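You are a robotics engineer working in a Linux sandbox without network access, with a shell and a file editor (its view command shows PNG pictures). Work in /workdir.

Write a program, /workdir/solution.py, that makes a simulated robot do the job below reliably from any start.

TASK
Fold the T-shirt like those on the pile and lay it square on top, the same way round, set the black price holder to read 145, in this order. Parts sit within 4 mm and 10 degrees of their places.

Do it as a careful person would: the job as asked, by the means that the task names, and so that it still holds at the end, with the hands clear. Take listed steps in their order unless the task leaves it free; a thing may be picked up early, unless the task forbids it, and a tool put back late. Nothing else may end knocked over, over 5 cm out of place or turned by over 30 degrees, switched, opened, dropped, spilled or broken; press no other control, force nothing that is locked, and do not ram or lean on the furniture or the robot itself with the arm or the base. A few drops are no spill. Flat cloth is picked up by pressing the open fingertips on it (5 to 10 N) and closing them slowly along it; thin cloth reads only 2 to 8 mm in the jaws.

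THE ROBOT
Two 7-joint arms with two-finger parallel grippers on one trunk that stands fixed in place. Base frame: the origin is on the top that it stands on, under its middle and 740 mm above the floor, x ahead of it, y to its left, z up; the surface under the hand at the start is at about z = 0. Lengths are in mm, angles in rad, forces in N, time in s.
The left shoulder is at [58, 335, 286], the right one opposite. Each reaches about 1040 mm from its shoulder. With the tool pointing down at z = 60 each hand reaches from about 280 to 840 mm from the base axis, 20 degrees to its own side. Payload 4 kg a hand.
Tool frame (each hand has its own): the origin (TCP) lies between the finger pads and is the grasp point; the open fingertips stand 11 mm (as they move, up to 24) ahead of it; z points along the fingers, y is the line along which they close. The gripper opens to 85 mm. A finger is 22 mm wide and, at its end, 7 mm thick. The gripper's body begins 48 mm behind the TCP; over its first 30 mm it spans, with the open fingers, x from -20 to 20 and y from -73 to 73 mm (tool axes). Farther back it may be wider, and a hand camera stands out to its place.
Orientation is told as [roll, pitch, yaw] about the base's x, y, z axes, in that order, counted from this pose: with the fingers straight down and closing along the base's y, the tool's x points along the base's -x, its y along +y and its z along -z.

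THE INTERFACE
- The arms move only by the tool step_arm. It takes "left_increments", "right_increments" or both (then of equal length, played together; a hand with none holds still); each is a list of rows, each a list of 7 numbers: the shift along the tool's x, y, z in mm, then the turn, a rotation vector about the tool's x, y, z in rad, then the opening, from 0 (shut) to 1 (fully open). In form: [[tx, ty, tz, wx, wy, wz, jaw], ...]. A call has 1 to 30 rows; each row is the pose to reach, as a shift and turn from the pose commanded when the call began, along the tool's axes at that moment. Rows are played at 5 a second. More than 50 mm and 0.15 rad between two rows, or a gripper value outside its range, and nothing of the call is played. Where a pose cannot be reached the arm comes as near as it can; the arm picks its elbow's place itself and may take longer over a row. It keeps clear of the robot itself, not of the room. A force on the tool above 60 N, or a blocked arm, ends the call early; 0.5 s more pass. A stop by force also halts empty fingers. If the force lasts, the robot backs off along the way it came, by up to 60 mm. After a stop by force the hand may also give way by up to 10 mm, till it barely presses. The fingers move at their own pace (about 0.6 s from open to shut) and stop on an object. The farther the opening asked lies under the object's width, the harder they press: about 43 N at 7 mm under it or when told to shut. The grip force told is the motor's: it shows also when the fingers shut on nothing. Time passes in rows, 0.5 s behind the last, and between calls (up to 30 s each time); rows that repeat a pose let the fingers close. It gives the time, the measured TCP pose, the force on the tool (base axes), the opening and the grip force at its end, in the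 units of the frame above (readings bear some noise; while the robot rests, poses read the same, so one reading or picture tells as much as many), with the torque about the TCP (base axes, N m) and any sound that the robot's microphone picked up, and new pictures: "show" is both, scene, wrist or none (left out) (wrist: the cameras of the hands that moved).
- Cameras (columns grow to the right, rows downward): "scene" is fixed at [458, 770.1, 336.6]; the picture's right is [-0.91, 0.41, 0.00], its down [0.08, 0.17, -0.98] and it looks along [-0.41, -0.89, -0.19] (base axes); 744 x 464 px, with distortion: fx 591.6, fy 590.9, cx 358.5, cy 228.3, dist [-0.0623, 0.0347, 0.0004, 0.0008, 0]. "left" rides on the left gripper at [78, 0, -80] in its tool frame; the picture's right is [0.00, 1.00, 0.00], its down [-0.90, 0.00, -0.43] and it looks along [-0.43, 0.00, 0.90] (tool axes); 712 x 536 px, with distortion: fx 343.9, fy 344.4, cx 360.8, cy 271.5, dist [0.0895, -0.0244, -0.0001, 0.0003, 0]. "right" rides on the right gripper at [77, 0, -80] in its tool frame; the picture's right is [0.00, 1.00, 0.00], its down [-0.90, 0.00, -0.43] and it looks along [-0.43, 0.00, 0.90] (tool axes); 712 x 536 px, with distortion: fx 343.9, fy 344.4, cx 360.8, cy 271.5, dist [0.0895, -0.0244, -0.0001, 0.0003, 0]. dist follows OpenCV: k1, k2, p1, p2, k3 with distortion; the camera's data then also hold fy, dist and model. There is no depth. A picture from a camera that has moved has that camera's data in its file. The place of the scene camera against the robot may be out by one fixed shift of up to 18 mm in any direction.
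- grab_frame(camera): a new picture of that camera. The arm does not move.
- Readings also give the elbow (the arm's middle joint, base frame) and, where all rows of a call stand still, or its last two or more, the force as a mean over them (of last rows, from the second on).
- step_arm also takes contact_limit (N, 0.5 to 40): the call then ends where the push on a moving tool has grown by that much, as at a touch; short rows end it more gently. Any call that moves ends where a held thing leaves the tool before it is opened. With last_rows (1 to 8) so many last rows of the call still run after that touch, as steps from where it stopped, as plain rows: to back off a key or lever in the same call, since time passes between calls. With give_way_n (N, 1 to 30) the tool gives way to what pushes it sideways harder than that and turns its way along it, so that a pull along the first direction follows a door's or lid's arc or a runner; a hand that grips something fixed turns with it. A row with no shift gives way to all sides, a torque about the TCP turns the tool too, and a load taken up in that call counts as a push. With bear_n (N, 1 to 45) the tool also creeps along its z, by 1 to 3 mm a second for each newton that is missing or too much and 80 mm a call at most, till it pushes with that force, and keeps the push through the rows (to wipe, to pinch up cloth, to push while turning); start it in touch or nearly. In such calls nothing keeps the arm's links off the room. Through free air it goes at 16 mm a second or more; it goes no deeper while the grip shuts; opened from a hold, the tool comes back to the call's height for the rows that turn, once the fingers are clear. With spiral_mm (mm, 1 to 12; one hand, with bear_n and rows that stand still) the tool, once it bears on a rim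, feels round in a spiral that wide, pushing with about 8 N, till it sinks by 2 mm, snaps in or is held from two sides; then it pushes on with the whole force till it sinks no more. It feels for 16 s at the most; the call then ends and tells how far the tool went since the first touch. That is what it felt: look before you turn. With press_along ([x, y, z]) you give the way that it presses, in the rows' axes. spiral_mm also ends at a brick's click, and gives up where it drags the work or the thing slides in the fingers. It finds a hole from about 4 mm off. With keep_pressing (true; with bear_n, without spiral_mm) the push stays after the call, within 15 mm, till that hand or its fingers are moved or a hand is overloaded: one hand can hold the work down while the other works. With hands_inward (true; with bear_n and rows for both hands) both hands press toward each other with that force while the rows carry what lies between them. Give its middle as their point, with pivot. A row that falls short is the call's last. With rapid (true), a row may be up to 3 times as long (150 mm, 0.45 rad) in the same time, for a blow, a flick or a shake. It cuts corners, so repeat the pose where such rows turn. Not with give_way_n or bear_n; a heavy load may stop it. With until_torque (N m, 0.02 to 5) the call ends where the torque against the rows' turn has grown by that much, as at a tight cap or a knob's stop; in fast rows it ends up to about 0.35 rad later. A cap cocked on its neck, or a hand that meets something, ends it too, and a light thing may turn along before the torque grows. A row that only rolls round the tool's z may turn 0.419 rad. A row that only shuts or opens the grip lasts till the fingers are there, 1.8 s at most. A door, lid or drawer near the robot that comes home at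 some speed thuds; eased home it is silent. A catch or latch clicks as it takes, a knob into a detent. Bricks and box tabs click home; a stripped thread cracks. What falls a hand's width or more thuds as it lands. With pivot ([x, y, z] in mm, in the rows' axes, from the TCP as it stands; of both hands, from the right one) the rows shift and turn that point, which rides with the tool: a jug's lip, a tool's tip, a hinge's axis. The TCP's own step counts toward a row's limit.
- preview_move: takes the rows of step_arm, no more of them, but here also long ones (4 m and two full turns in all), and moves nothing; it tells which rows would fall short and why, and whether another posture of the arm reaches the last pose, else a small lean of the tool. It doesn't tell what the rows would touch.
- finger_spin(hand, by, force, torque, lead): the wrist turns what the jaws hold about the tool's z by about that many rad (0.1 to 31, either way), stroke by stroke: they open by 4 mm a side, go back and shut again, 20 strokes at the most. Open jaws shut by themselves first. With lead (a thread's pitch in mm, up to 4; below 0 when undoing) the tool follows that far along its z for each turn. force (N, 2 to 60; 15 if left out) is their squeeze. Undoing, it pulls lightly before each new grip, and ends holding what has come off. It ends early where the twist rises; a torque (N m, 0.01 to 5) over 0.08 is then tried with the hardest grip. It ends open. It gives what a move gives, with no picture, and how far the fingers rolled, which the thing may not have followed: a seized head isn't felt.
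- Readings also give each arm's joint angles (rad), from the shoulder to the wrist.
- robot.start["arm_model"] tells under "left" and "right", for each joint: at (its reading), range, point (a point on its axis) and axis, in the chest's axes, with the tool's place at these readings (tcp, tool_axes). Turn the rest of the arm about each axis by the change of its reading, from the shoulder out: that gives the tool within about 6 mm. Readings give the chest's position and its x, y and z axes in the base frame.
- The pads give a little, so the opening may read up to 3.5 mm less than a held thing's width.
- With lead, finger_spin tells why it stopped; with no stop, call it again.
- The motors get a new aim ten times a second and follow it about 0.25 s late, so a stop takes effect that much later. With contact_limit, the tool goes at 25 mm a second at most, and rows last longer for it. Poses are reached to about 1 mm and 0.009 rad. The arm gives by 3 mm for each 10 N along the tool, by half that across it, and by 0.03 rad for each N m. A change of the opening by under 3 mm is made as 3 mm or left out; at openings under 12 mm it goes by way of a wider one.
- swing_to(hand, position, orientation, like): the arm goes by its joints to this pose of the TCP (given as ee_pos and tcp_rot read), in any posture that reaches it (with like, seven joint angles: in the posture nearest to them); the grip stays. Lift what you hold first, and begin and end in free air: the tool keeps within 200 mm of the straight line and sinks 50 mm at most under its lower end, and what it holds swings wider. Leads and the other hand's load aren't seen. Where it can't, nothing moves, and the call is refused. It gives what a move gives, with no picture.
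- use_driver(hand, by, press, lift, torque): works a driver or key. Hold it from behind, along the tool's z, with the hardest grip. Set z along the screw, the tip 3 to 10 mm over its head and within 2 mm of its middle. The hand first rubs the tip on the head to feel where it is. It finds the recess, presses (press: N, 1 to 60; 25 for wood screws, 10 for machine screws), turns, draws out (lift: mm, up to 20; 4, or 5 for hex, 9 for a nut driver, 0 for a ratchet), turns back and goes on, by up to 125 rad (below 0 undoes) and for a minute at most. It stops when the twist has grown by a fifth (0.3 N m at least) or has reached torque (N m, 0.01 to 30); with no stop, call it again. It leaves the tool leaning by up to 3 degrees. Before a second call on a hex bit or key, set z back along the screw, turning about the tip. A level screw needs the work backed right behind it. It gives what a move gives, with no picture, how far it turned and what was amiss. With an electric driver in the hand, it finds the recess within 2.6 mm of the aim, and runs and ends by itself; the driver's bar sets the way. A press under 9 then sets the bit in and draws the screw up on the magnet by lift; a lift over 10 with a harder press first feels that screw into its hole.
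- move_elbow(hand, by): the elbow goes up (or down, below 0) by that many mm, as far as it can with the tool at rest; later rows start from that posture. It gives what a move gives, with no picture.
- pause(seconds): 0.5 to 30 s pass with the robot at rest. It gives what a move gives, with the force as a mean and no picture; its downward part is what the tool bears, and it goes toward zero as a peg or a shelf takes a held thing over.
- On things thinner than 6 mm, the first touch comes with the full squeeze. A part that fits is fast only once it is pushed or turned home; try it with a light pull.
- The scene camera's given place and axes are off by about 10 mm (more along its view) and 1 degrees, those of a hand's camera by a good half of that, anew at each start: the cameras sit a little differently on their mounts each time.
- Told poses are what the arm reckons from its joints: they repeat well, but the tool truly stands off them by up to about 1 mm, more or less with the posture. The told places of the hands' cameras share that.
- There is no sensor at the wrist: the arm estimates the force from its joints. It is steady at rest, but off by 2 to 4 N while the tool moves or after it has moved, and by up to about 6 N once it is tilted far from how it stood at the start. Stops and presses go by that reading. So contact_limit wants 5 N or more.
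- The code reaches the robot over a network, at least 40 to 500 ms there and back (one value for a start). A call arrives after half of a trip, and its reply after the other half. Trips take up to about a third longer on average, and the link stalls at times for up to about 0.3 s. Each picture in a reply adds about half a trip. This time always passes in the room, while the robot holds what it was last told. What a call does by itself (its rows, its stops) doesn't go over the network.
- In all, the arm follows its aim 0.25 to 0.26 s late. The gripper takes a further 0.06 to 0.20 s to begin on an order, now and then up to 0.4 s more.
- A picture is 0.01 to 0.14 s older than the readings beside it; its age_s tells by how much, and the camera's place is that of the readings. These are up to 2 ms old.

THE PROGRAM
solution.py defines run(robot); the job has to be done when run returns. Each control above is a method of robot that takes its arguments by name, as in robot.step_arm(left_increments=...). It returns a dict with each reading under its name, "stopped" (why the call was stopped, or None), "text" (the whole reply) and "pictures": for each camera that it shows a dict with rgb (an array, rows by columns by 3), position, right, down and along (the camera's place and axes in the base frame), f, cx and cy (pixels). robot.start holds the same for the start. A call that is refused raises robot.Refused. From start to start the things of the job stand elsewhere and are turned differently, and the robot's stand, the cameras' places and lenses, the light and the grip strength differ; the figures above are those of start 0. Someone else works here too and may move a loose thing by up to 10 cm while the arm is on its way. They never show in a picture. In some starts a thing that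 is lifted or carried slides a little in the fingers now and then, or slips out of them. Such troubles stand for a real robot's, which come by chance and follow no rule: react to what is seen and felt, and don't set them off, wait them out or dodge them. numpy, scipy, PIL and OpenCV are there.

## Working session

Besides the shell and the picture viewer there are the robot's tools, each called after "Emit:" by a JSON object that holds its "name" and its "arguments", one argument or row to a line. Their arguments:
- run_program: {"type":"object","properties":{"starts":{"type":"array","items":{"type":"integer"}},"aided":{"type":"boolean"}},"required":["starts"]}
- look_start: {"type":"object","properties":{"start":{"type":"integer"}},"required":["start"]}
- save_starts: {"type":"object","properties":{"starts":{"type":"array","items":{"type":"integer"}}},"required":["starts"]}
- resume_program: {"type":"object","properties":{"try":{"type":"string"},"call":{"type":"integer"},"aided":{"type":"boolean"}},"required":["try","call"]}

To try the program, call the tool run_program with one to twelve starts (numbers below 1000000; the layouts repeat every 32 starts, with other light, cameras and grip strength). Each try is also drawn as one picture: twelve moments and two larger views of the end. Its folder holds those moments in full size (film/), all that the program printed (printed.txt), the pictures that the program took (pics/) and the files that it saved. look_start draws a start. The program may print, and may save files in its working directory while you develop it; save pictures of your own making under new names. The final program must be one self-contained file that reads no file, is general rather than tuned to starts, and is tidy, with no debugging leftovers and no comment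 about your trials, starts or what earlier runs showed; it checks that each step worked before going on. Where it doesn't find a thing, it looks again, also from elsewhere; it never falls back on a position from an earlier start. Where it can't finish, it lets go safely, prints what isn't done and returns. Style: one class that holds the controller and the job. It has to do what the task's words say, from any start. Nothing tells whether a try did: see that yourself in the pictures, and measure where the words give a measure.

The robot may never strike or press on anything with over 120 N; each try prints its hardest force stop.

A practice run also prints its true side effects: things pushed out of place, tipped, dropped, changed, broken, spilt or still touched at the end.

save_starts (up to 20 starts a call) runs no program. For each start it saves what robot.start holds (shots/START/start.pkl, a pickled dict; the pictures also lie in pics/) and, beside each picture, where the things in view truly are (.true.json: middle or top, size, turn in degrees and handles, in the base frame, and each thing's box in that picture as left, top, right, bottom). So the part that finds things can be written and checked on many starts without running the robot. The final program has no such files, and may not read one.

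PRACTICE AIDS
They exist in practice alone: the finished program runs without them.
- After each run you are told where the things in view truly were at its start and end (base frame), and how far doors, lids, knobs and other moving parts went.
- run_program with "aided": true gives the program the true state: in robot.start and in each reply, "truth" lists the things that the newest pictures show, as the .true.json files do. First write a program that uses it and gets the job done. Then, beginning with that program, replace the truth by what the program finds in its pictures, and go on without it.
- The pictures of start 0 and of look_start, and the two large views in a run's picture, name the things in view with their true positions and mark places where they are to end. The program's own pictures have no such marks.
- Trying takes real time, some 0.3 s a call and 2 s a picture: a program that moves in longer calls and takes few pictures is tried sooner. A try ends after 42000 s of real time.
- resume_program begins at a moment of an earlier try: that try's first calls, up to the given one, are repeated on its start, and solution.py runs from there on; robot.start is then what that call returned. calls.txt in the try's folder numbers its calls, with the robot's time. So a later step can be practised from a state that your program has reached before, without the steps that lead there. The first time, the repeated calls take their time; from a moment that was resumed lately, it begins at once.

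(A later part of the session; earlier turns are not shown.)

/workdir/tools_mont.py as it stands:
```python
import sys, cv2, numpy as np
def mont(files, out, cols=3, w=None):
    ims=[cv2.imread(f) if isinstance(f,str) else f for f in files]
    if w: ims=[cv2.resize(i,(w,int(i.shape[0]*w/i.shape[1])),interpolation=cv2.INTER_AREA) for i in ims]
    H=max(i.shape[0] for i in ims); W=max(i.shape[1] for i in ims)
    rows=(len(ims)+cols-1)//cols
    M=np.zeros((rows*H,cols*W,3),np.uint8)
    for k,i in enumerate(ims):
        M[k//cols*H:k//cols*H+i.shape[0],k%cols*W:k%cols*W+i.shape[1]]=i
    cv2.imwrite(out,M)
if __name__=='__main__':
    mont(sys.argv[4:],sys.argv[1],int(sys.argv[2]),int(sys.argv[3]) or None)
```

View /workdir/view/a.jpg

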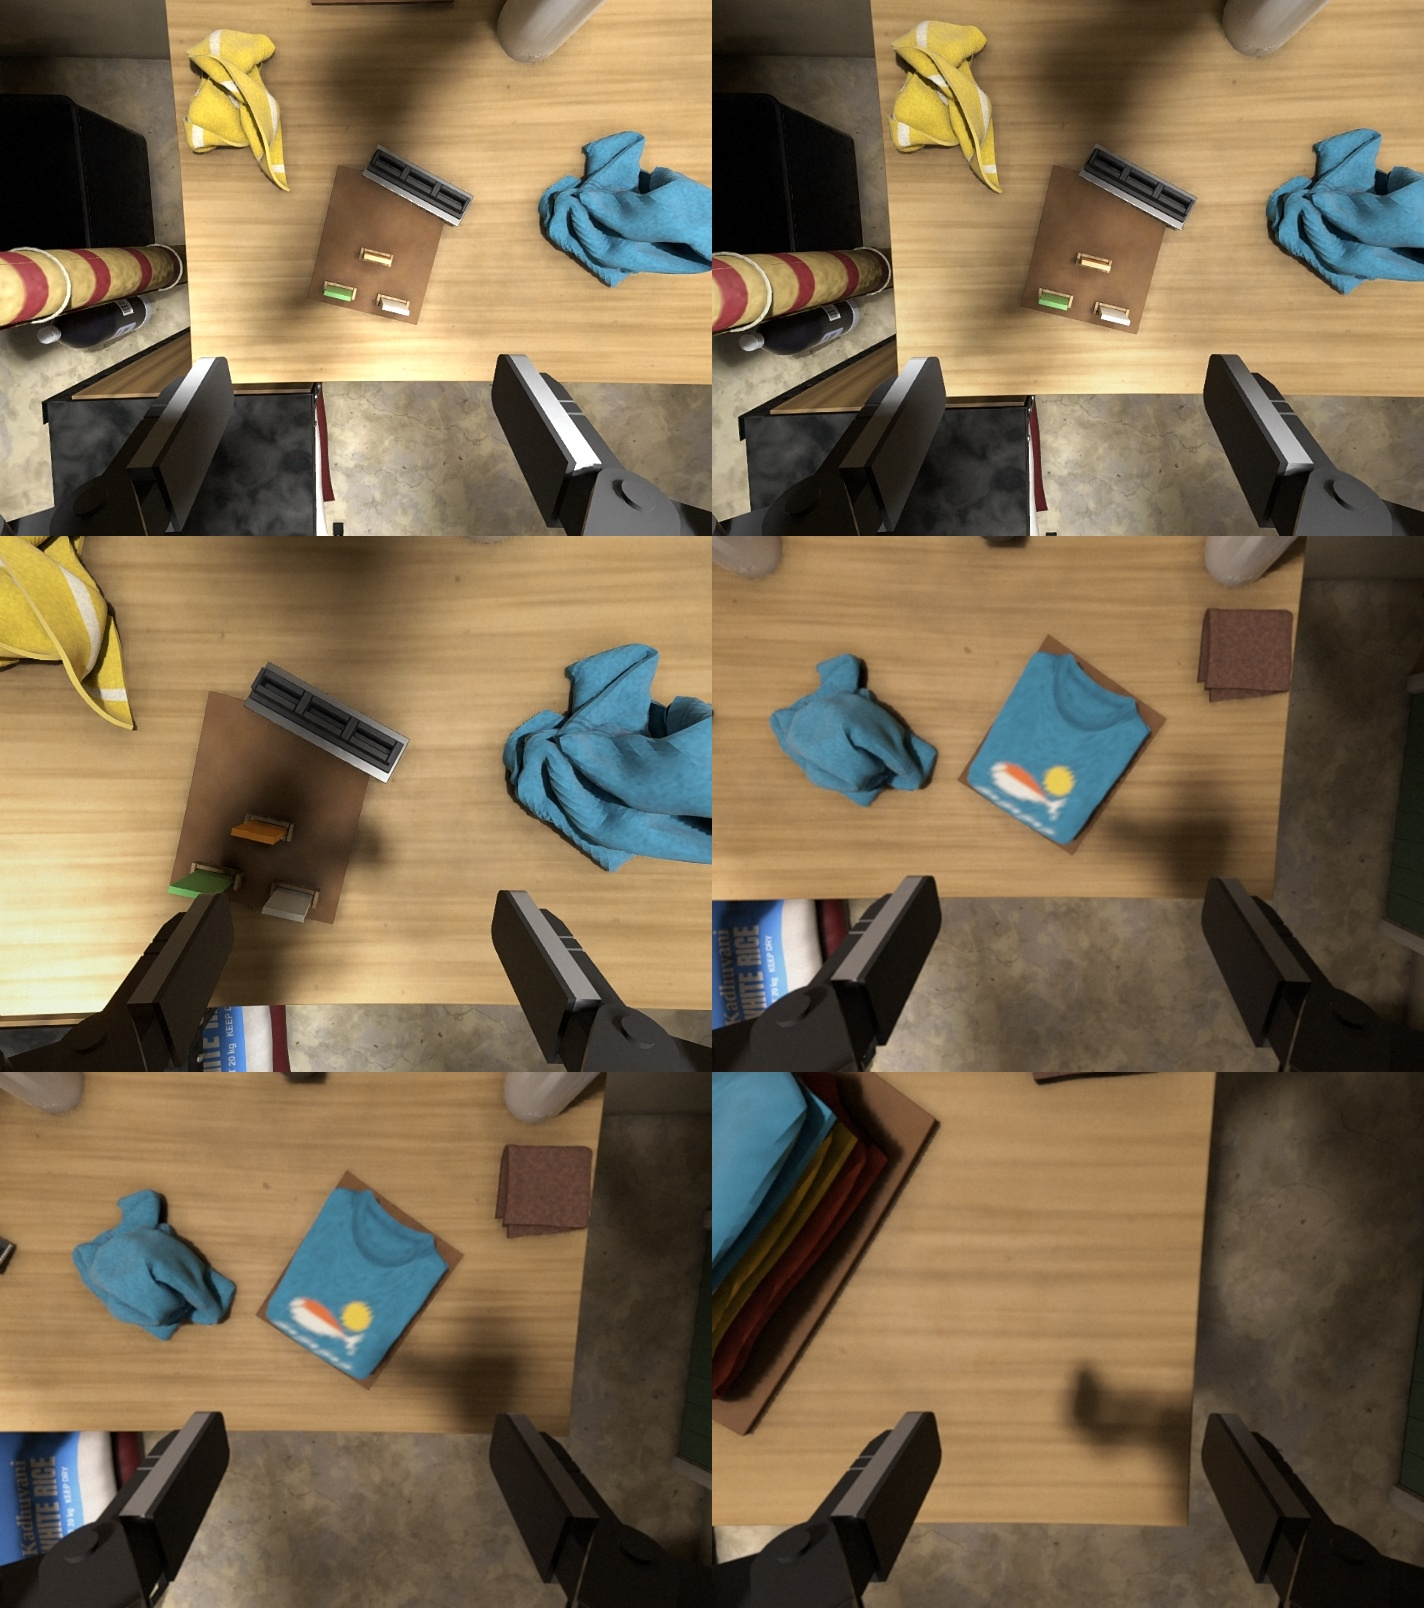

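View /workdir/runs/005_start1/film.png

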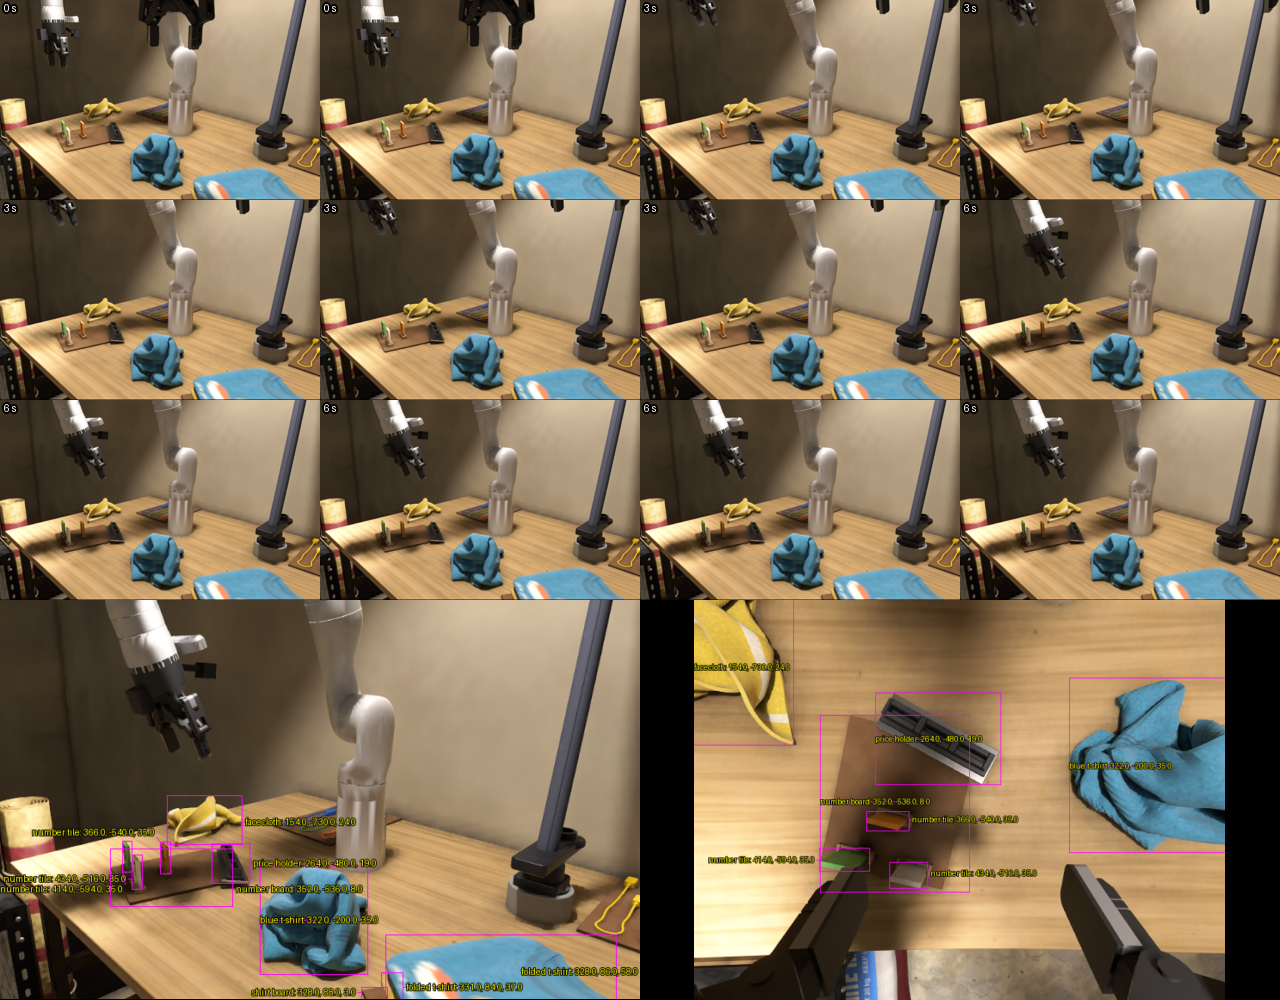

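```bash
mkdir -p /workdir/dev; cd /workdir; cat > dev/kin.py <<'E'
import numpy as np, pickle
from scipy.spatial.transform import Rotation as Rot
R0=np.diag([-1.,1,-1])
def rmat(rpy): return Rot.from_euler('xyz',rpy).as_matrix()@R0
def rod(a,t):
    K=np.array([[0,-a[2],a[1]],[a[2],0,-a[0]],[-a[1],a[0],0]])
    return np.eye(3)+np.sin(t)*K+(1-np.cos(t))*K@K
class Arm:
    def __init__(s,start,h):
        m=start['arm_model'][h]; c=np.array(start['chest position'])
        s.at=np.array(m['at']); s.rng=np.array(m['range']); s.pt=np.array(m['point'])+c
        s.ax=np.array(m['axis']); s.ax/=np.linalg.norm(s.ax,axis=1)[:,None]
        s.tcp=np.array(m['tcp'])+c; s.R=np.array(m['tool_axes']).T
    def fk(s,q):
        R=np.eye(3); t=np.zeros(3); P=[];A=[]
        for i in range(7):
            P.append(R@s.pt[i]+t); A.append(R@s.ax[i])
            Ri=rod(s.ax[i],q[i]-s.at[i])
            t=t+R@(s.pt[i]-Ri@s.pt[i]); R=R@Ri
        return R@s.tcp+t,R@s.R,np.array(P),np.array(A)
    def ik(s,p,R,q,it=60,margin=.03):
        q=np.array(q,float)
        for _ in range(it):
            pp,RR,P,A=s.fk(q)
            e=np.r_[(p-pp)/300,Rot.from_matrix(R@RR.T).as_rotvec()]
            if np.linalg.norm(e)<1e-3: return q,True
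            J=np.vstack([np.cross(A,pp-P).T/300,A.T])
            e*=min(1,.4/np.linalg.norm(e))
            free=np.ones(7,bool)
            for _ in range(3):
                Jf=J*free
                dq=Jf.T@np.linalg.solve(Jf@Jf.T+1e-3*np.eye(6),e)
                bad=free&((q+dq<s.rng[:,0]+margin)|(q+dq>s.rng[:,1]-margin))
                if not bad.any(): break
                free&=~bad
            q=np.clip(q+dq,s.rng[:,0]+margin,s.rng[:,1]-margin)
        return q,False
if __name__=='__main__':
    st=pickle.load(open('/workdir/shots/1/start.pkl','rb'))
    for h in('left','right'):
        a=Arm(st,h); print(h,a.fk(np.zeros(7))[2].round(1),a.fk(np.zeros(7))[0],a.fk(np.zeros(7))[3].round(2))
    a=Arm(st,'right')
    for tilt in (0,-.3,-.6,-.9,-1.2,-1.57,.3):
        print('pitch',tilt)
        for z in range(900,-1,-100):
            row=''
            for x in range(160,1060,50):
                q,ok=a.ik(np.array([x,-330,z+10.]),rmat([0,tilt,0]),[0,.4,0,1.5,0,1.2,-2.9],margin=.0) if 0 else a.ik(np.array([x,-330,z+10.]),rmat([0,tilt,0])@rod([0,0,1],-1.0),[0,.4,0,1.5,0,1.2,2.0])
                row+='#' if ok else '.'
            print(z,row)
E
python3 dev/kin.py
```

```text
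left [[  59.8  330.1  157.3]
 [  59.8  335.5  285.6]
 [  59.9  341.8  496. ]
 [  59.8  335.5  706.4]
 [  59.8  329.1  914.8]
 [  59.9  329.  1020.8]
 [  60.   328.8 1188.3]] [  59.9739864   328.74775818 1330.25955672] [[ 0.  0. -1.]
 [-0.  1.  0.]
 [ 0. -0.  1.]
 [-0.  1.  0.]
 [ 0. -0.  1.]
 [ 0.  1.  0.]
 [ 0. -0.  1.]]
right [[  59.8 -329.9  157.3]
 [  59.8 -335.3  285.6]
 [  59.8 -341.7  496. ]
 [  59.8 -335.3  706.4]
 [  59.8 -328.9  914.8]
 [  59.8 -328.8 1020.7]
 [  59.8 -328.6 1188.2]] [  59.79734334 -328.53692113 1330.21742121] [[ 0.  0.  1.]
 [ 0.  1.  0.]
 [-0. -0. -1.]
 [-0.  1. -0.]
 [-0.  0. -1.]
 [ 0.  1.  0.]
 [-0. -0. -1.]]
pitch 0
900 ..................
800 ..................
700 ..................
600 ..................
500 ..................
400 ###...............
300 ######............
200 #######...........
100 ...#####..........
0 ...#####..........
pitch -0.3
900 ..................
800 ..................
700 ..................
600 ..................
500 ..................
400 ######............
300 ########.....#....
200 ...#####.....#....
100 .....####.........
0 .....#####..##....
pitch -0.6
900 ..................
800 ..................
700 ..................
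600 ..................
500 ##.##.............
400 ######......#.....
300 #########...#.....
200 .....######.......
100 .......#####....#.
0 .......######.....
pitch -0.9
900 ..................
800 ..................
700 ..................
600 ............#.....
500 ########...##.#...
400 ##########...###..
300 #.....#######.....
200 ........#######..#
100 ........########..
0 ........###.#####.
pitch -1.2
900 ..................
800 ..................
700 .............#....
600 ###...#....#..#...
500 #############...#.
400 ###...##########..
300 ........#########.
200 .........#########
100 ..........########
0 ........##########
pitch -1.57
900 ......###.##......
800 ......#...#####...
700 .#############....
600 #################.
500 ###....###########
400 .........#########
300 ...............#..
200 ..........########
100 #.......##########
0 ####...###########
pitch 0.3
900 ..................
800 ..................
700 ..................
600 ..................
500 ..................
400 #.................
300 #####.............
200 ######............
100 .#####............
0 ..####............
```

```bash
cd /workdir/dev; cat > ws.py <<'E'
from kin import *
st=pickle.load(open('/workdir/shots/1/start.pkl','rb'))
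a=Arm(st,'right')
print('     x=160+50k')
for tilt in (0,.3,.6,.9,1.2,1.57,-.3,-.6,-1.0):
    print('outward tilt',tilt)
    R=rod([0,1,0],-tilt)@rmat([0,0,np.pi])
    for z in range(900,-1,-100):
        row=''
        for x in range(160,1060,50):
            ok=False
            for seed in ([0,.4,0,1.5,0,1.2,0],[0,.2,0,2.2,0,-.6,0]):
                q,ok=a.ik(np.array([x,-330,z+10.]),R,seed,it=40)
                if ok: break
            row+=('#' if abs(q[2])<.3 else '+') if ok else '.'
        if row.strip('.'): print('%4d'%z,row)
E
python3 ws.py
```

```text
     x=160+50k
outward tilt 0
 500 ..#####...........
 400 ##########........
 300 ############......
 200 +###########......
 100 ...##########.....
   0 ...##########.....
outward tilt 0.3
 600 ...####...........
 500 ###########.......
 400 ############......
 300 ##############....
 200 ...###########....
 100 .....##########...
   0 .....##########...
outward tilt 0.6
 700 ...####...........
 600 ###########.......
 500 #############.....
 400 ###############...
 300 ################..
 200 .....+##########..
 100 .......##########.
   0 .......##########.
outward tilt 0.9
 800 ...####...........
 700 ###########.......
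 600 ##############....
 500 ###############...
 400 #################.
 300 #.....###########.
 200 ........##########
 100 ........+#########
   0 ........+#########
outward tilt 1.2
 800 ############......
 700 ##############....
 600 ################..
 500 #################.
 400 +##...############
 300 ........+#########
 200 .........+########
 100 .........+########
   0 ........++########
outward tilt 1.57
 900 ############......
 800 ###############...
 700 #################.
 600 ##################
 500 ###....###########
 400 .........+########
 300 ..........+#######
 200 .........++#######
 100 +.......+++#######
   0 .++...++++########
outward tilt -0.3
 400 #######...........
 300 #########.........
 200 ###########.......
 100 .##########.......
   0 ..#########.......
outward tilt -0.6
 300 ######............
 200 ########..........
 100 #########.........
   0 ##########........
outward tilt -1.0
 400 +.................
 300 ###...............
 200 #####.............
 100 ######............
   0 #######...........
```

```bash
cd /workdir; cat > dev/bot.py <<'E'
import numpy as np, cv2, os, sys, time, pickle, json
from scipy.spatial.transform import Rotation as Rot
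from kin import *
H=('left','right')
X,Y,Z=np.eye(3)
BASE={'left':np.array([60,330,0.]),'right':np.array([60,-330,0.])}
def unit(v): v=np.array(v,float); return v/np.linalg.norm(v)
def d2(a): return np.array([np.cos(a),np.sin(a),0])
def frame(z,x):
    z=unit(z); x=np.array(x,float); x=unit(x-z*(x@z)); return np.c_[x,np.cross(z,x),z]
def down(cam=0,tilt=0,toward=None):
    """tool down, camera on the side of azimuth cam, fingers leaning by tilt toward azimuth"""
    R=frame(-Z,d2(cam))
    if tilt: R=rod(np.cross(-Z,d2(cam if toward is None else toward)),tilt)@R
    return R
def az(v): return np.arctan2(v[1],v[0])
class Bot:
    def __init__(s,robot,model=None):
        s.r=robot; s.last=robot.start; s.n=0
        st=robot.start if 'arm_model' in robot.start else pickle.load(open('/workdir/shots/1/start.pkl','rb'))
        s.arm={h:Arm(st,h) for h in H}
        s.jaw={h:(0. if s.last[h+'_grasp_force']>5 else min(1,s.last[h+'_finger_gap']/85)) for h in H}
        s.t0=time.time(); s.k=0
    def p(s,h): return np.array(s.last[h+'_ee_pos'],float)
    def R(s,h): return rmat(s.last[h+'_tcp_rot'])
    def q(s,h): return np.array(s.last[h+'_joint angles'],float)
    def F(s,h): return np.array(s.last[h+'_contact_force'],float)
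    def gap(s,h): return s.last[h+'_finger_gap']
    def call(s,name,**kw):
        t=time.time(); r=getattr(s.r,name)(**kw); s.n+=1
        if 'left_ee_pos' in r: s.last=r
        extra=[l for l in r['text'].split('\n') if not any(l.startswith(k) for k in('clock','left_','right_','chest','left joints','right joints'))]
        print(f"[{s.n}] {name} t={r.get('clock')} real={time.time()-t:.1f}",*(f"{h[0]}{s.p(h).round().astype(int).tolist()} F{s.F(h).round(1).tolist()} g{s.gap(h)}" for h in H),r['stopped'] or '',' | '.join(extra)[:400],flush=True)
        return r
    def rows(s,tracks,**kw):
        """tracks: hand -> list of (p,R,jaw)"""
        n=len(next(iter(tracks.values())))
        for i in range(0,n,30):
            a={}
            for h,tr in tracks.items():
                p0,R0=s.p(h),s.R(h)
                a[h+'_increments']=[[*map(float,R0.T@(p-p0)),*map(float,Rot.from_matrix(R0.T@R).as_rotvec()),float(j)] for p,R,j in tr[i:i+30]]
                s.jaw[h]=tr[min(n,i+30)-1][2]
            k=dict(kw)
            if i+30<n: k.pop('show',None)
            r=s.call('step_arm',**a,**k)
            if r['stopped'] or 'out of reach' in r['text']: break
        return r
    def path(s,ways,step=45,turn=.13,**kw):
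        """ways: list of dict hand->(p,R,jaw) with None for unchanged; key 'n' rows, 'step'"""
        hs=[h for h in H if any(h in w for w in ways)]
        cur={h:(s.p(h),s.R(h),s.jaw[h]) for h in hs}; tr={h:[] for h in hs}
        for w in ways:
            tg={}
            for h in hs:
                t=list(w.get(h,()))+[None]*3
                tg[h]=tuple(cur[h][i] if t[i] is None else (np.array(t[i],float) if i<2 else t[i]) for i in range(3))
            rv={h:Rot.from_matrix(cur[h][1].T@tg[h][1]).as_rotvec() for h in hs}
            n=max([w.get('n',1)]+[int(np.ceil(max(np.linalg.norm(tg[h][0]-cur[h][0])/w.get('step',step),np.linalg.norm(rv[h])/turn))) for h in hs])
            for h in hs:
                for k in range(1,n+1):
                    u=k/n
                    tr[h].append((cur[h][0]+(tg[h][0]-cur[h][0])*u,cur[h][1]@Rot.from_rotvec(rv[h]*u).as_matrix(),cur[h][2]+(tg[h][2]-cur[h][2])*u))
            cur=tg
        return s.rows(tr,**kw)
    def go(s,h,p=None,R=None,jaw=None,n=1,**kw): return s.path([{h:(p,R,jaw),'n':n}],**kw)
    def natural(s,h,p,R):
        a=az(np.array(p)-BASE[h]); sg=-1 if h=='left' else 1
        best=None
        for q7 in(0,1.8,-1.8):
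            q,ok=s.arm[h].ik(np.array(p,float),R,[sg*a,.4,0,1.5,0,1.0,q7])
            c=abs(q[2])+abs(q[4])*.5
            if ok and(best is None or c<best[0]): best=(c,q)
        return None if best is None else best[1]
    def swing(s,h,p,R):
        q=s.natural(h,p,R); kw={} if q is None else {'like':[float(v) for v in q]}
        return s.call('swing_to',hand=h,position=[float(v) for v in p],orientation=[float(v) for v in Rot.from_matrix(R@R0.T).as_euler('xyz')],**kw)
    def pic(s,cam,name=None):
        r=s.call('grab_frame',camera=cam); c=r['pictures'][cam]; s.k+=1
        if 'truth' in r: s.truth=r['truth']
        pickle.dump((c,r.get('truth'),{k:v for k,v in s.last.items() if k not in('pictures','truth','text')}),open(f'm{s.k:03d}_{name or cam}.pkl','wb'))
        cv2.imwrite(f'm{s.k:03d}_{name or cam}.png',c['rgb'][...,::-1])
        return c
    def shirt(s):
        for t in s.last.get('truth',[]):
            if t['name']=='blue t-shirt': return t
def camR(eye,target,up=Z):
    """tool pose that puts the hand camera at eye looking at target, tool x toward up"""
    a=unit(np.array(target,float)-eye); u=unit(up-a*(up@a))
    c,sn=.9029,.4299
    x=c*u-sn*a; z=sn*u+c*a
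    R=np.c_[x,np.cross(z,x),z]
    return np.array(eye,float)-R@[78,0,-80],R
def project(c,P):
    P=np.atleast_2d(P)-c['position']; x=P@c['right']/(P@c['along']); y=P@c['down']/(P@c['along'])
    k1,k2,p1,p2,k3=c['dist']; r=x*x+y*y; g=1+k1*r+k2*r*r+k3*r**3
    return np.c_[c['cx']+c['f']*(x*g+2*p1*x*y+p2*(r+2*x*x)),c['cy']+c['fy']*(y*g+p1*(r+2*y*y)+2*p2*x*y)]
def rays(c,uv):
    K=np.array([[c['f'],0,c['cx']],[0,c['fy'],c['cy']],[0,0,1]])
    n=cv2.undistortPoints(np.array(uv,float).reshape(-1,1,2),K,np.array(c['dist'],float)).reshape(-1,2)
    return n[:,:1]*c['right']+n[:,1:]*c['down']+c['along']
def onplane(c,uv,z=0):
    d=rays(c,uv); return c['position']+d*((z-c['position'][2])/d[:,2])[:,None]
E
cat > solution.py <<'E'
import sys, importlib
sys.path.insert(0,'/workdir/dev')
def run(robot):
    import exp
    exp.run(robot)
E
cat > dev/exp.py <<'E'
from bot import *
def run(robot):
    b=Bot(robot)
    b.swing('left',*camR(np.array([450,250,400.]),[350,-200,330]))
    b.swing('right',[330,-200,300],down(.3))
    b.pic('right')
    b.go('right',[320,-190,70],jaw=.7)
    b.go('right',jaw=0,n=4)
    b.go('right',[340,-200,400],step=30); b.pic('left'); print(b.shirt())
    b.go('right',[380,-200,680],down(.3,1.2),step=30); b.call('pause',seconds=1); b.pic('left'); b.pic('scene'); print(b.shirt())
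E
```

```text
(no output)
```

Emit:
{"name": "run_program", "arguments": {
  "starts": [13],
  "aided": true
}}

```text
start 13: the program crashed; ended at 1 s after 1 calls; force stops 0; side effects: none; picture: runs/006_start13/film.png
truly, at the start (base frame, mm): blue t-shirt middle [300.0, -197.0, 32.0], its own corners (two of the hem, then the upper outer ends) [[304.0, -276.0, 1.0], [295.0, -204.0, 1.0], [398.0, -148.0, 1.0], [223.0, -252.0, 1.0]], the middle of its top edge [322.0, -113.0, 5.0], 20% lying open; price holder middle [375.0, -474.0, 17.0], turned 162.0 degrees; number tile middle [474.0, -526.0, 35.0], turned 92.0 degrees; number tile middle [415.0, -568.0, 35.0], turned 92.0 degrees; number tile middle [477.0, -605.0, 35.0], turned 92.0 degrees; facecloth middle [154.0, -730.0, 24.0], its own corners [[175.0, -798.0, 18.0], [119.0, -743.0, 3.0], [85.0, -780.0, 9.0], [270.0, -663.0, 13.0]], 21% lying open; folded t-shirt middle [328.0, 106.0, 58.0], turned 88.0 degrees; folded t-shirt middle [332.0, 105.0, 37.0], turned 89.0 degrees; folded t-shirt middle [324.0, 112.0, 16.0], turned 87.0 degrees; shirt board middle [327.0, 107.0, 3.0], turned 88.0 degrees; number board middle [400.0, -568.0, 8.0], turned 92.0 degrees; blue narrow plug middle [-127.0, -577.0, 12.0], turned 90.0 degrees; first lead board middle [-106.0, -530.0, 3.0], turned 90.0 degrees
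truly, at the end (base frame, mm): blue t-shirt middle [300.0, -197.0, 32.0], its own corners (two of the hem, then the upper outer ends) [[304.0, -276.0, 1.0], [295.0, -204.0, 1.0], [398.0, -148.0, 1.0], [223.0, -252.0, 1.0]], the middle of its top edge [322.0, -113.0, 5.0], 20% lying open; price holder middle [375.0, -474.0, 17.0], turned 162.0 degrees; number tile middle [474.0, -526.0, 35.0], turned 92.0 degrees; number tile middle [415.0, -568.0, 35.0], turned 92.0 degrees; number tile middle [477.0, -605.0, 35.0], turned 92.0 degrees; facecloth middle [154.0, -730.0, 24.0], its own corners [[175.0, -798.0, 18.0], [119.0, -743.0, 3.0], [85.0, -780.0, 9.0], [270.0, -663.0, 13.0]], 21% lying open; folded t-shirt middle [328.0, 106.0, 58.0], turned 88.0 degrees; folded t-shirt middle [332.0, 105.0, 37.0], turned 89.0 degrees; folded t-shirt middle [324.0, 112.0, 16.0], turned 87.0 degrees; shirt board middle [327.0, 107.0, 3.0], turned 88.0 degrees; number board middle [400.0, -568.0, 8.0], turned 92.0 degrees; blue narrow plug middle [-127.0, -577.0, 12.0], turned 90.0 degrees; first lead board middle [-106.0, -530.0, 3.0], turned 90.0 degrees
Traceback (most recent call last):
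  File "solution.py", line 5, in run
    exp.run(robot)
    ~~~~~~~^^^^^^^
  File "/workdir/dev/exp.py", line 4, in run
    b.swing('left',*camR(np.array([450,250,400.]),[350,-200,330]))
    ~~~~~~~^^^^^^^^^^^^^^^^^^^^^^^^^^^^^^^^^^^^^^^^^^^^^^^^^^^^^^^
  File "/workdir/dev/bot.py", line 77, in swing
    return s.call('swing_to',hand=h,position=[float(v) for v in p],orientation=[float(v) for v in Rot.from_matrix(R@R0.T).as_euler('xyz')],**kw)
           ~~~~~~^^^^^^^^^^^^^^^^^^^^^^^^^^^^^^^^^^^^^^^^^^^^^^^^^^^^^^^^^^^^^^^^^^^^^^^^^^^^^^^^^^^^^^^^^^^^^^^^^^^^^^^^^^^^^^^^^^^^^^^^^^^^^^^
  File "/workdir/dev/bot.py", line 30, in call
    t=time.time(); r=getattr(s.r,name)(**kw); s.n+=1
                     ~~~~~~~~~~~~~~~~~^^^^^^
Refused: it found no way there; nothing moved
```

```bash
cd /workdir/dev; cat > t1.py <<'E'
from bot import *
class Rb: start=pickle.load(open('/workdir/shots/1/start.pkl','rb'))
b=Bot(Rb)
for eye in ([450,250,400],[300,250,400],[200,200,400],[600,200,400],[700,100,400],[250,250,550]):
  for up in (Z,-Z,X,-X):
    p,R=camR(np.array(eye,float),[350,-200,330],up)
    q=b.natural('left',p,R)
    print(eye,up,p.round(),None if q is None else q.round(2))
E
python3 t1.py
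```

```text
[450, 250, 400] [0. 0. 1.] [428. 153. 348.] [-0.48  0.93 -0.34  1.85 -1.15  1.79  2.66]
[450, 250, 400] [-0. -0. -1.] [426. 143. 420.] [-0.25  0.31 -0.14  1.56 -0.86  1.66 -1.14]
[450, 250, 400] [1. 0. 0.] [392. 156. 385.] [-0.48  0.27 -0.04  2.27 -1.31  1.55  1.02]
[450, 250, 400] [-1. -0. -0.] [463. 140. 383.] [-0.5   1.07 -1.01  1.18 -0.52  1.76 -2.96]
[300, 250, 400] [0. 0. 1.] [311. 152. 348.] [-1.16  1.2  -0.98  2.49 -1.14  0.95  2.98]
[300, 250, 400] [-0. -0. -1.] [312. 141. 419.] [-0.02 -0.16  0.22  2.08 -0.93  1.47 -1.21]
[300, 250, 400] [1. 0. 0.] [276. 142. 383.] None
[300, 250, 400] [-1. -0. -0.] [347. 150. 384.] [-0.21  0.47  0.1   1.93 -1.01  1.89 -2.21]
[200, 200, 400] [0. 0. 1.] [235. 108. 347.] None
[200, 200, 400] [-0. -0. -1.] [239.  97. 418.] [ 0.29 -0.57  0.13  2.28 -0.88  1.04 -1.77]
[200, 200, 400] [1. 0. 0.] [203.  90. 381.] None
[200, 200, 400] [-1. -0. -0.] [270. 115. 385.] [-0.15  0.19  0.24  2.37 -1.1   1.71 -2.09]
[600, 200, 400] [0. 0. 1.] [547. 116. 349.] [-0.28  1.27 -0.58  0.99 -1.05  1.96  2.04]
[600, 200, 400] [-0. -0. -1.] [542. 107. 420.] [-0.08  0.83 -0.28  0.7  -0.74  1.98 -1.35]
[600, 200, 400] [1. 0. 0.] [514. 130. 388.] [-0.19  0.62  0.04  1.59 -1.25  1.74  0.68]
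[600, 200, 400] [-1. -0. -0.] [575.  93. 381.] None
[700, 100, 400] [0. 0. 1.] [625.  35. 348.] None
[700, 100, 400] [-0. -0. -1.] [617.  28. 420.] None
[700, 100, 400] [1. 0. 0.] [597.  58. 390.] [-0.12  1.01 -0.33  0.78 -1.01  1.82  0.16]
[700, 100, 400] [-1. -0. -0.] [644.   6. 378.] None
[250, 250, 550] [0. 0. 1.] [267. 172. 472.] [ 1.72 -1.48  0.61  2.45  0.58  0.48  0.11]
[250, 250, 550] [-0. -0. -1.] [274. 142. 537.] [ 0.37 -0.33  0.21  1.59 -0.56  1.58 -2.04]
[250, 250, 550] [1. 0. 0.] [235. 150. 501.] [ 1.   -0.96  0.07  2.26  0.17  0.63 -1.4 ]
[250, 250, 550] [-1. -0. -0.] [306. 163. 508.] [-0.06  0.07  0.28  1.72 -0.97  2.   -2.77]
```

```bash
cd /workdir; cat > dev/exp.py <<'E'
from bot import *
def run(robot):
    b=Bot(robot)
    b.swing('left',*camR(np.array([400,250,400.]),[350,-200,330],-Z))
    b.swing('right',[330,-200,300],down(.3))
    b.pic('right')
    b.go('right',[300,-190,70],jaw=.7)
    b.go('right',jaw=0,n=4)
    b.go('right',[340,-200,400],step=30); b.pic('left'); print(b.shirt())
    b.go('right',[380,-200,680],down(.3,1.2),step=30); b.call('pause',seconds=1); b.pic('left'); b.pic('scene'); print(b.shirt())
E
```

```text
(no output)
```

Emit:
{"name": "run_program", "arguments": {
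  "starts": [13],
  "aided": true
}}

```text
start 13: the program ran to its end; ended at 41 s after 11 calls; force stops 0; side effects: kid tee is still touched; picture: runs/007_start13/film.png
truly, at the start (base frame, mm): blue t-shirt middle [300.0, -197.0, 32.0], its own corners (two of the hem, then the upper outer ends) [[304.0, -276.0, 1.0], [295.0, -204.0, 1.0], [398.0, -148.0, 1.0], [223.0, -252.0, 1.0]], the middle of its top edge [322.0, -113.0, 5.0], 20% lying open; price holder middle [375.0, -474.0, 17.0], turned 162.0 degrees; number tile middle [474.0, -526.0, 35.0], turned 92.0 degrees; number tile middle [415.0, -568.0, 35.0], turned 92.0 degrees; number tile middle [477.0, -605.0, 35.0], turned 92.0 degrees; facecloth middle [154.0, -730.0, 24.0], its own corners [[175.0, -798.0, 18.0], [119.0, -743.0, 3.0], [85.0, -780.0, 9.0], [270.0, -663.0, 13.0]], 21% lying open; folded t-shirt middle [328.0, 106.0, 58.0], turned 88.0 degrees; folded t-shirt middle [332.0, 105.0, 37.0], turned 89.0 degrees; folded t-shirt middle [324.0, 112.0, 16.0], turned 87.0 degrees; shirt board middle [327.0, 107.0, 3.0], turned 88.0 degrees; number board middle [400.0, -568.0, 8.0], turned 92.0 degrees; blue narrow plug middle [-127.0, -577.0, 12.0], turned 90.0 degrees; first lead board middle [-106.0, -530.0, 3.0], turned 90.0 degrees
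truly, at the end (base frame, mm): blue t-shirt middle [419.0, -191.0, 562.0], its own corners (two of the hem, then the upper outer ends) [[476.0, -217.0, 548.0], [444.0, -180.0, 589.0], [431.0, -100.0, 467.0], [475.0, -227.0, 428.0]], the middle of its top edge [367.0, -185.0, 410.0], 12% lying open; price holder middle [375.0, -474.0, 17.0], turned 162.0 degrees; number tile middle [474.0, -526.0, 35.0], turned 92.0 degrees; number tile middle [415.0, -568.0, 35.0], turned 92.0 degrees; number tile middle [477.0, -605.0, 35.0], turned 92.0 degrees; folded t-shirt middle [328.0, 106.0, 58.0], turned 88.0 degrees; folded t-shirt middle [332.0, 105.0, 37.0], turned 89.0 degrees; folded t-shirt middle [324.0, 112.0, 16.0], turned 87.0 degrees; shirt board middle [327.0, 107.0, 3.0], turned 88.0 degrees
[1] swing_to t=11.2 real=6.9 l[388, 141, 419] F[-1.2, -0.2, 0.5] g85.3 r[172, -662, 313] F[-0.1, 0.0, -0.3] g85.3  
[2] swing_to t=17.0 real=4.3 l[388, 141, 419] F[-1.3, -0.3, 0.5] g85.3 r[330, -199, 300] F[0.2, -0.2, -1.1] g85.3  
[3] grab_frame t=None real=1.2 l[388, 141, 419] F[-1.3, -0.3, 0.5] g85.3 r[330, -199, 300] F[0.2, -0.2, -1.1] g85.3  taken
[4] step_arm t=19.5 real=5.4 l[388, 141, 419] F[-1.3, -0.3, 0.4] g85.3 r[300, -190, 70] F[0.1, -0.6, -1.1] g59.5  
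[5] step_arm t=31.5 real=132.7 l[388, 141, 419] F[-1.4, -0.2, 0.4] g85.3 r[300, -190, 70] F[0.6, -0.6, -0.6] g7.3  
[6] step_arm t=34.9 real=44.0 l[388, 141, 419] F[-1.5, -0.1, 0.4] g85.3 r[342, -201, 400] F[0.1, 0.4, -1.8] g7.3  
[7] grab_frame t=None real=5.5 l[388, 141, 419] F[-1.5, -0.1, 0.4] g85.3 r[342, -201, 400] F[0.1, 0.4, -1.8] g7.3  taken
{'name': 'blue t-shirt', 'centre': [334.0, -205.0, 266.0], 'corners': [[386.0, -267.0, 208.0], [426.0, -168.0, 300.0], [278.0, -158.0, 139.0], [247.0, -239.0, 147.0]], 'top_z': 408.0, 'own_corners': [[368.0, -236.0, 222.0], [336.0, -202.0, 270.0], [371.0, -157.0, 133.0], [343.0, -259.0, 123.0]], 'lies_open': 0.12, 'neck': [285.0, -171.0, 154.0]}
[8] step_arm t=38.2 real=31.2 l[388, 141, 419] F[-1.4, -0.2, 0.3] g85.3 r[380, -200, 680] F[-1.8, -0.7, -0.8] g6.8  
[9] pause t=40.0 real=18.6 l[388, 141, 419] F[-1.5, -0.2, 0.4] g85.3 r[380, -200, 680] F[-1.7, -0.8, 0.0] g6.8  
[10] grab_frame t=None real=4.3 l[388, 141, 419] F[-1.5, -0.2, 0.4] g85.3 r[380, -200, 680] F[-1.7, -0.8, 0.0] g6.8  taken
[11] grab_frame t=None real=5.6 l[388, 141, 419] F[-1.5, -0.2, 0.4] g85.3 r[380, -200, 680] F[-1.7, -0.8, 0.0] g6.8  taken
{'name': 'blue t-shirt', 'centre': [418.0, -192.0, 562.0], 'corners': [[357.0, -252.0, 437.0], [493.0, -227.0, 581.0], [432.0, -90.0, 476.0], [343.0, -182.0, 423.0]], 'top_z': 718.0, 'own_corners': [[476.0, -218.0, 548.0], [444.0, -180.0, 589.0], [430.0, -101.0, 466.0], [472.0, -227.0, 427.0]], 'lies_open': 0.12, 'neck': [366.0, -185.0, 410.0]}
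```

```bash
cd /workdir; python3 tools_mont.py view/a.jpg 2 0 runs/007_start13/m*.png
```

```text
(no output)
```

View /workdir/view/a.jpg

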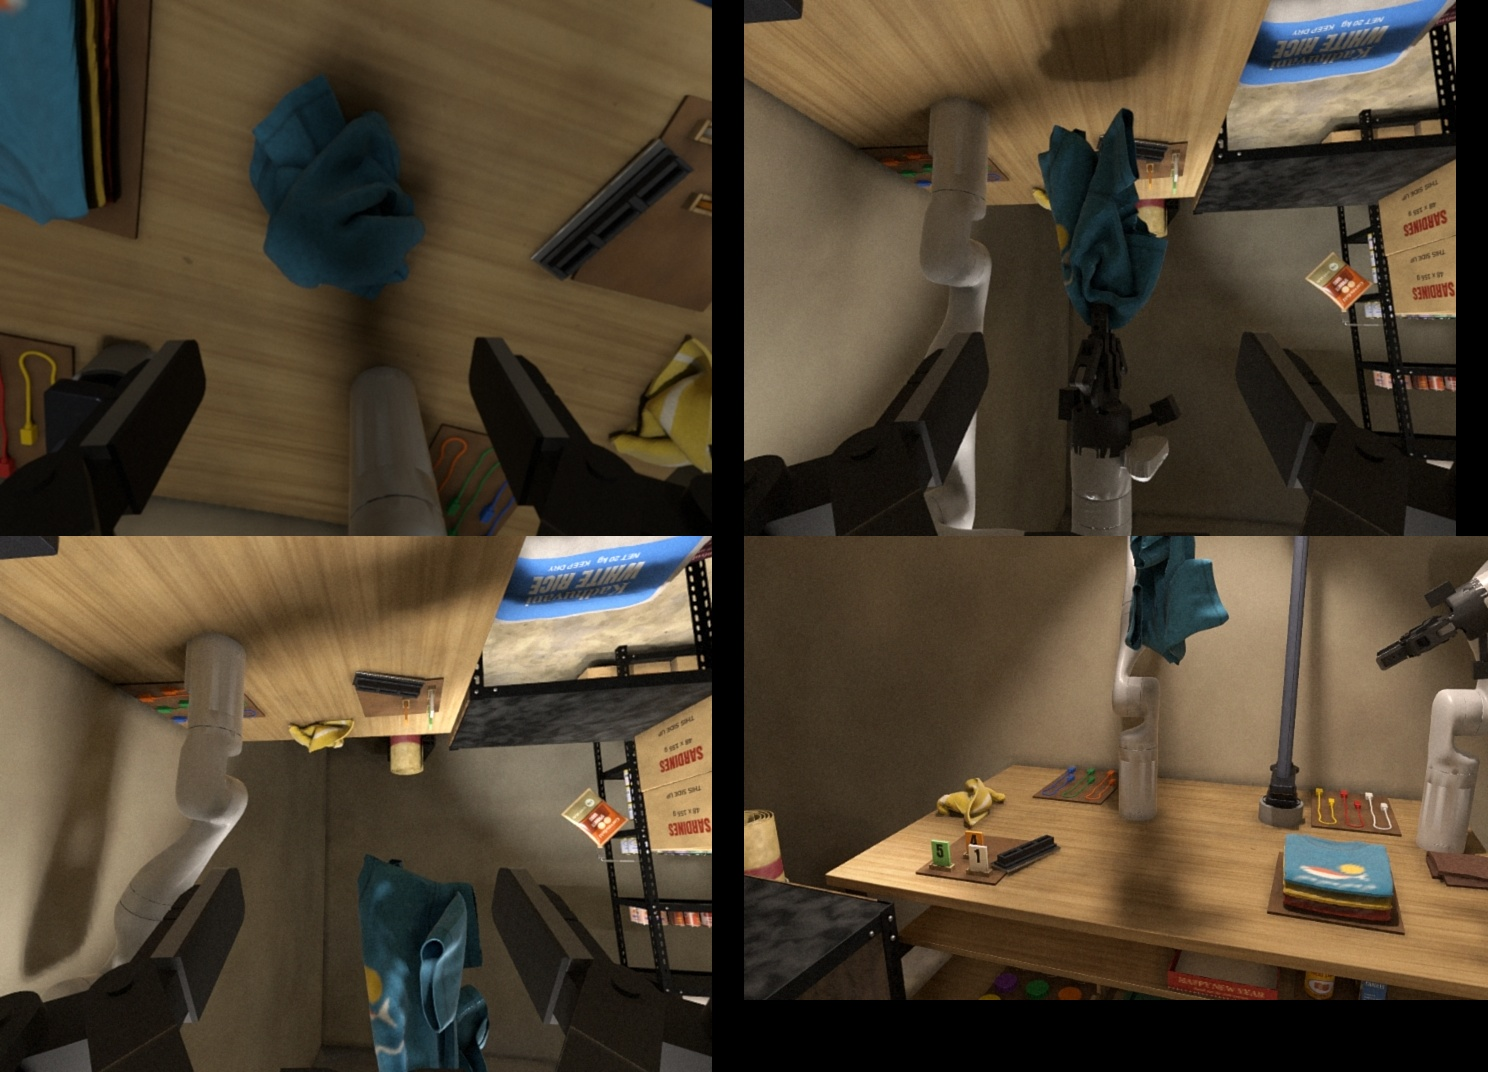

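```bash
cd /workdir; which gcc g++ cc clang tcc; python3 -c "import numba" ; python3 -c "import sklearn"; python3 -c "import torch"; cat > dev/exp.py <<'E'
from bot import *
def run(robot):
    b=Bot(robot); print(time.time())
    c=np.array(b.shirt()['own_corners']); ce=np.array(b.shirt()['centre'])
    s=sorted(c[2:],key=lambda p:p[1]); T={'right':s[0],'left':s[1]}
    b.swing('left',[380,100,300],down(-1.0))
    b.swing('right',[330,-400,300],down(.3))
    for h in ('left','right'):
        u=unit((ce-T[h])*[1,1,0]); p=T[h]+u*12; p[2]=0
        a=az(u)+np.pi/2; r=az(p-BASE[h])
        if np.cos(a-r)<0: a+=np.pi
        lean=az(T[h]-T['left' if h=='right' else 'right'])+np.pi
        R=down(a,.35,lean)
        b.path([{h:(p+Z*200,R,.45)},{h:(p-R[:,2]*35,)}])
        b.go(h,n=3,bear_n=7)
        b.path([{h:(None,None,0),'n':1}],bear_n=7)
    b.pic('scene')
    b.path([{'left':([400,-100,300],),'right':([400,-300,300],)},{'left':([400,0,500],down(-1.57,.7)),'right':([400,-400,500],down(1.57,.7))}])
    b.pic('scene'); print(b.shirt()); print(time.time())
E
```

```text
which: no gcc in (/usr/local/sbin:/usr/local/bin:/usr/sbin:/usr/bin:/sbin:/bin)
which: no g++ in (/usr/local/sbin:/usr/local/bin:/usr/sbin:/usr/bin:/sbin:/bin)
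which: no cc in (/usr/local/sbin:/usr/local/bin:/usr/sbin:/usr/bin:/sbin:/bin)
which: no clang in (/usr/local/sbin:/usr/local/bin:/usr/sbin:/usr/bin:/sbin:/bin)
which: no tcc in (/usr/local/sbin:/usr/local/bin:/usr/sbin:/usr/bin:/sbin:/bin)
Traceback (most recent call last):
  File "<string>", line 1, in <module>
    import numba
ModuleNotFoundError: No module named 'numba'
Traceback (most recent call last):
  File "<string>", line 1, in <module>
    import sklearn
ModuleNotFoundError: No module named 'sklearn'
Traceback (most recent call last):
  File "<string>", line 1, in <module>
    import torch
ModuleNotFoundError: No module named 'torch'
```

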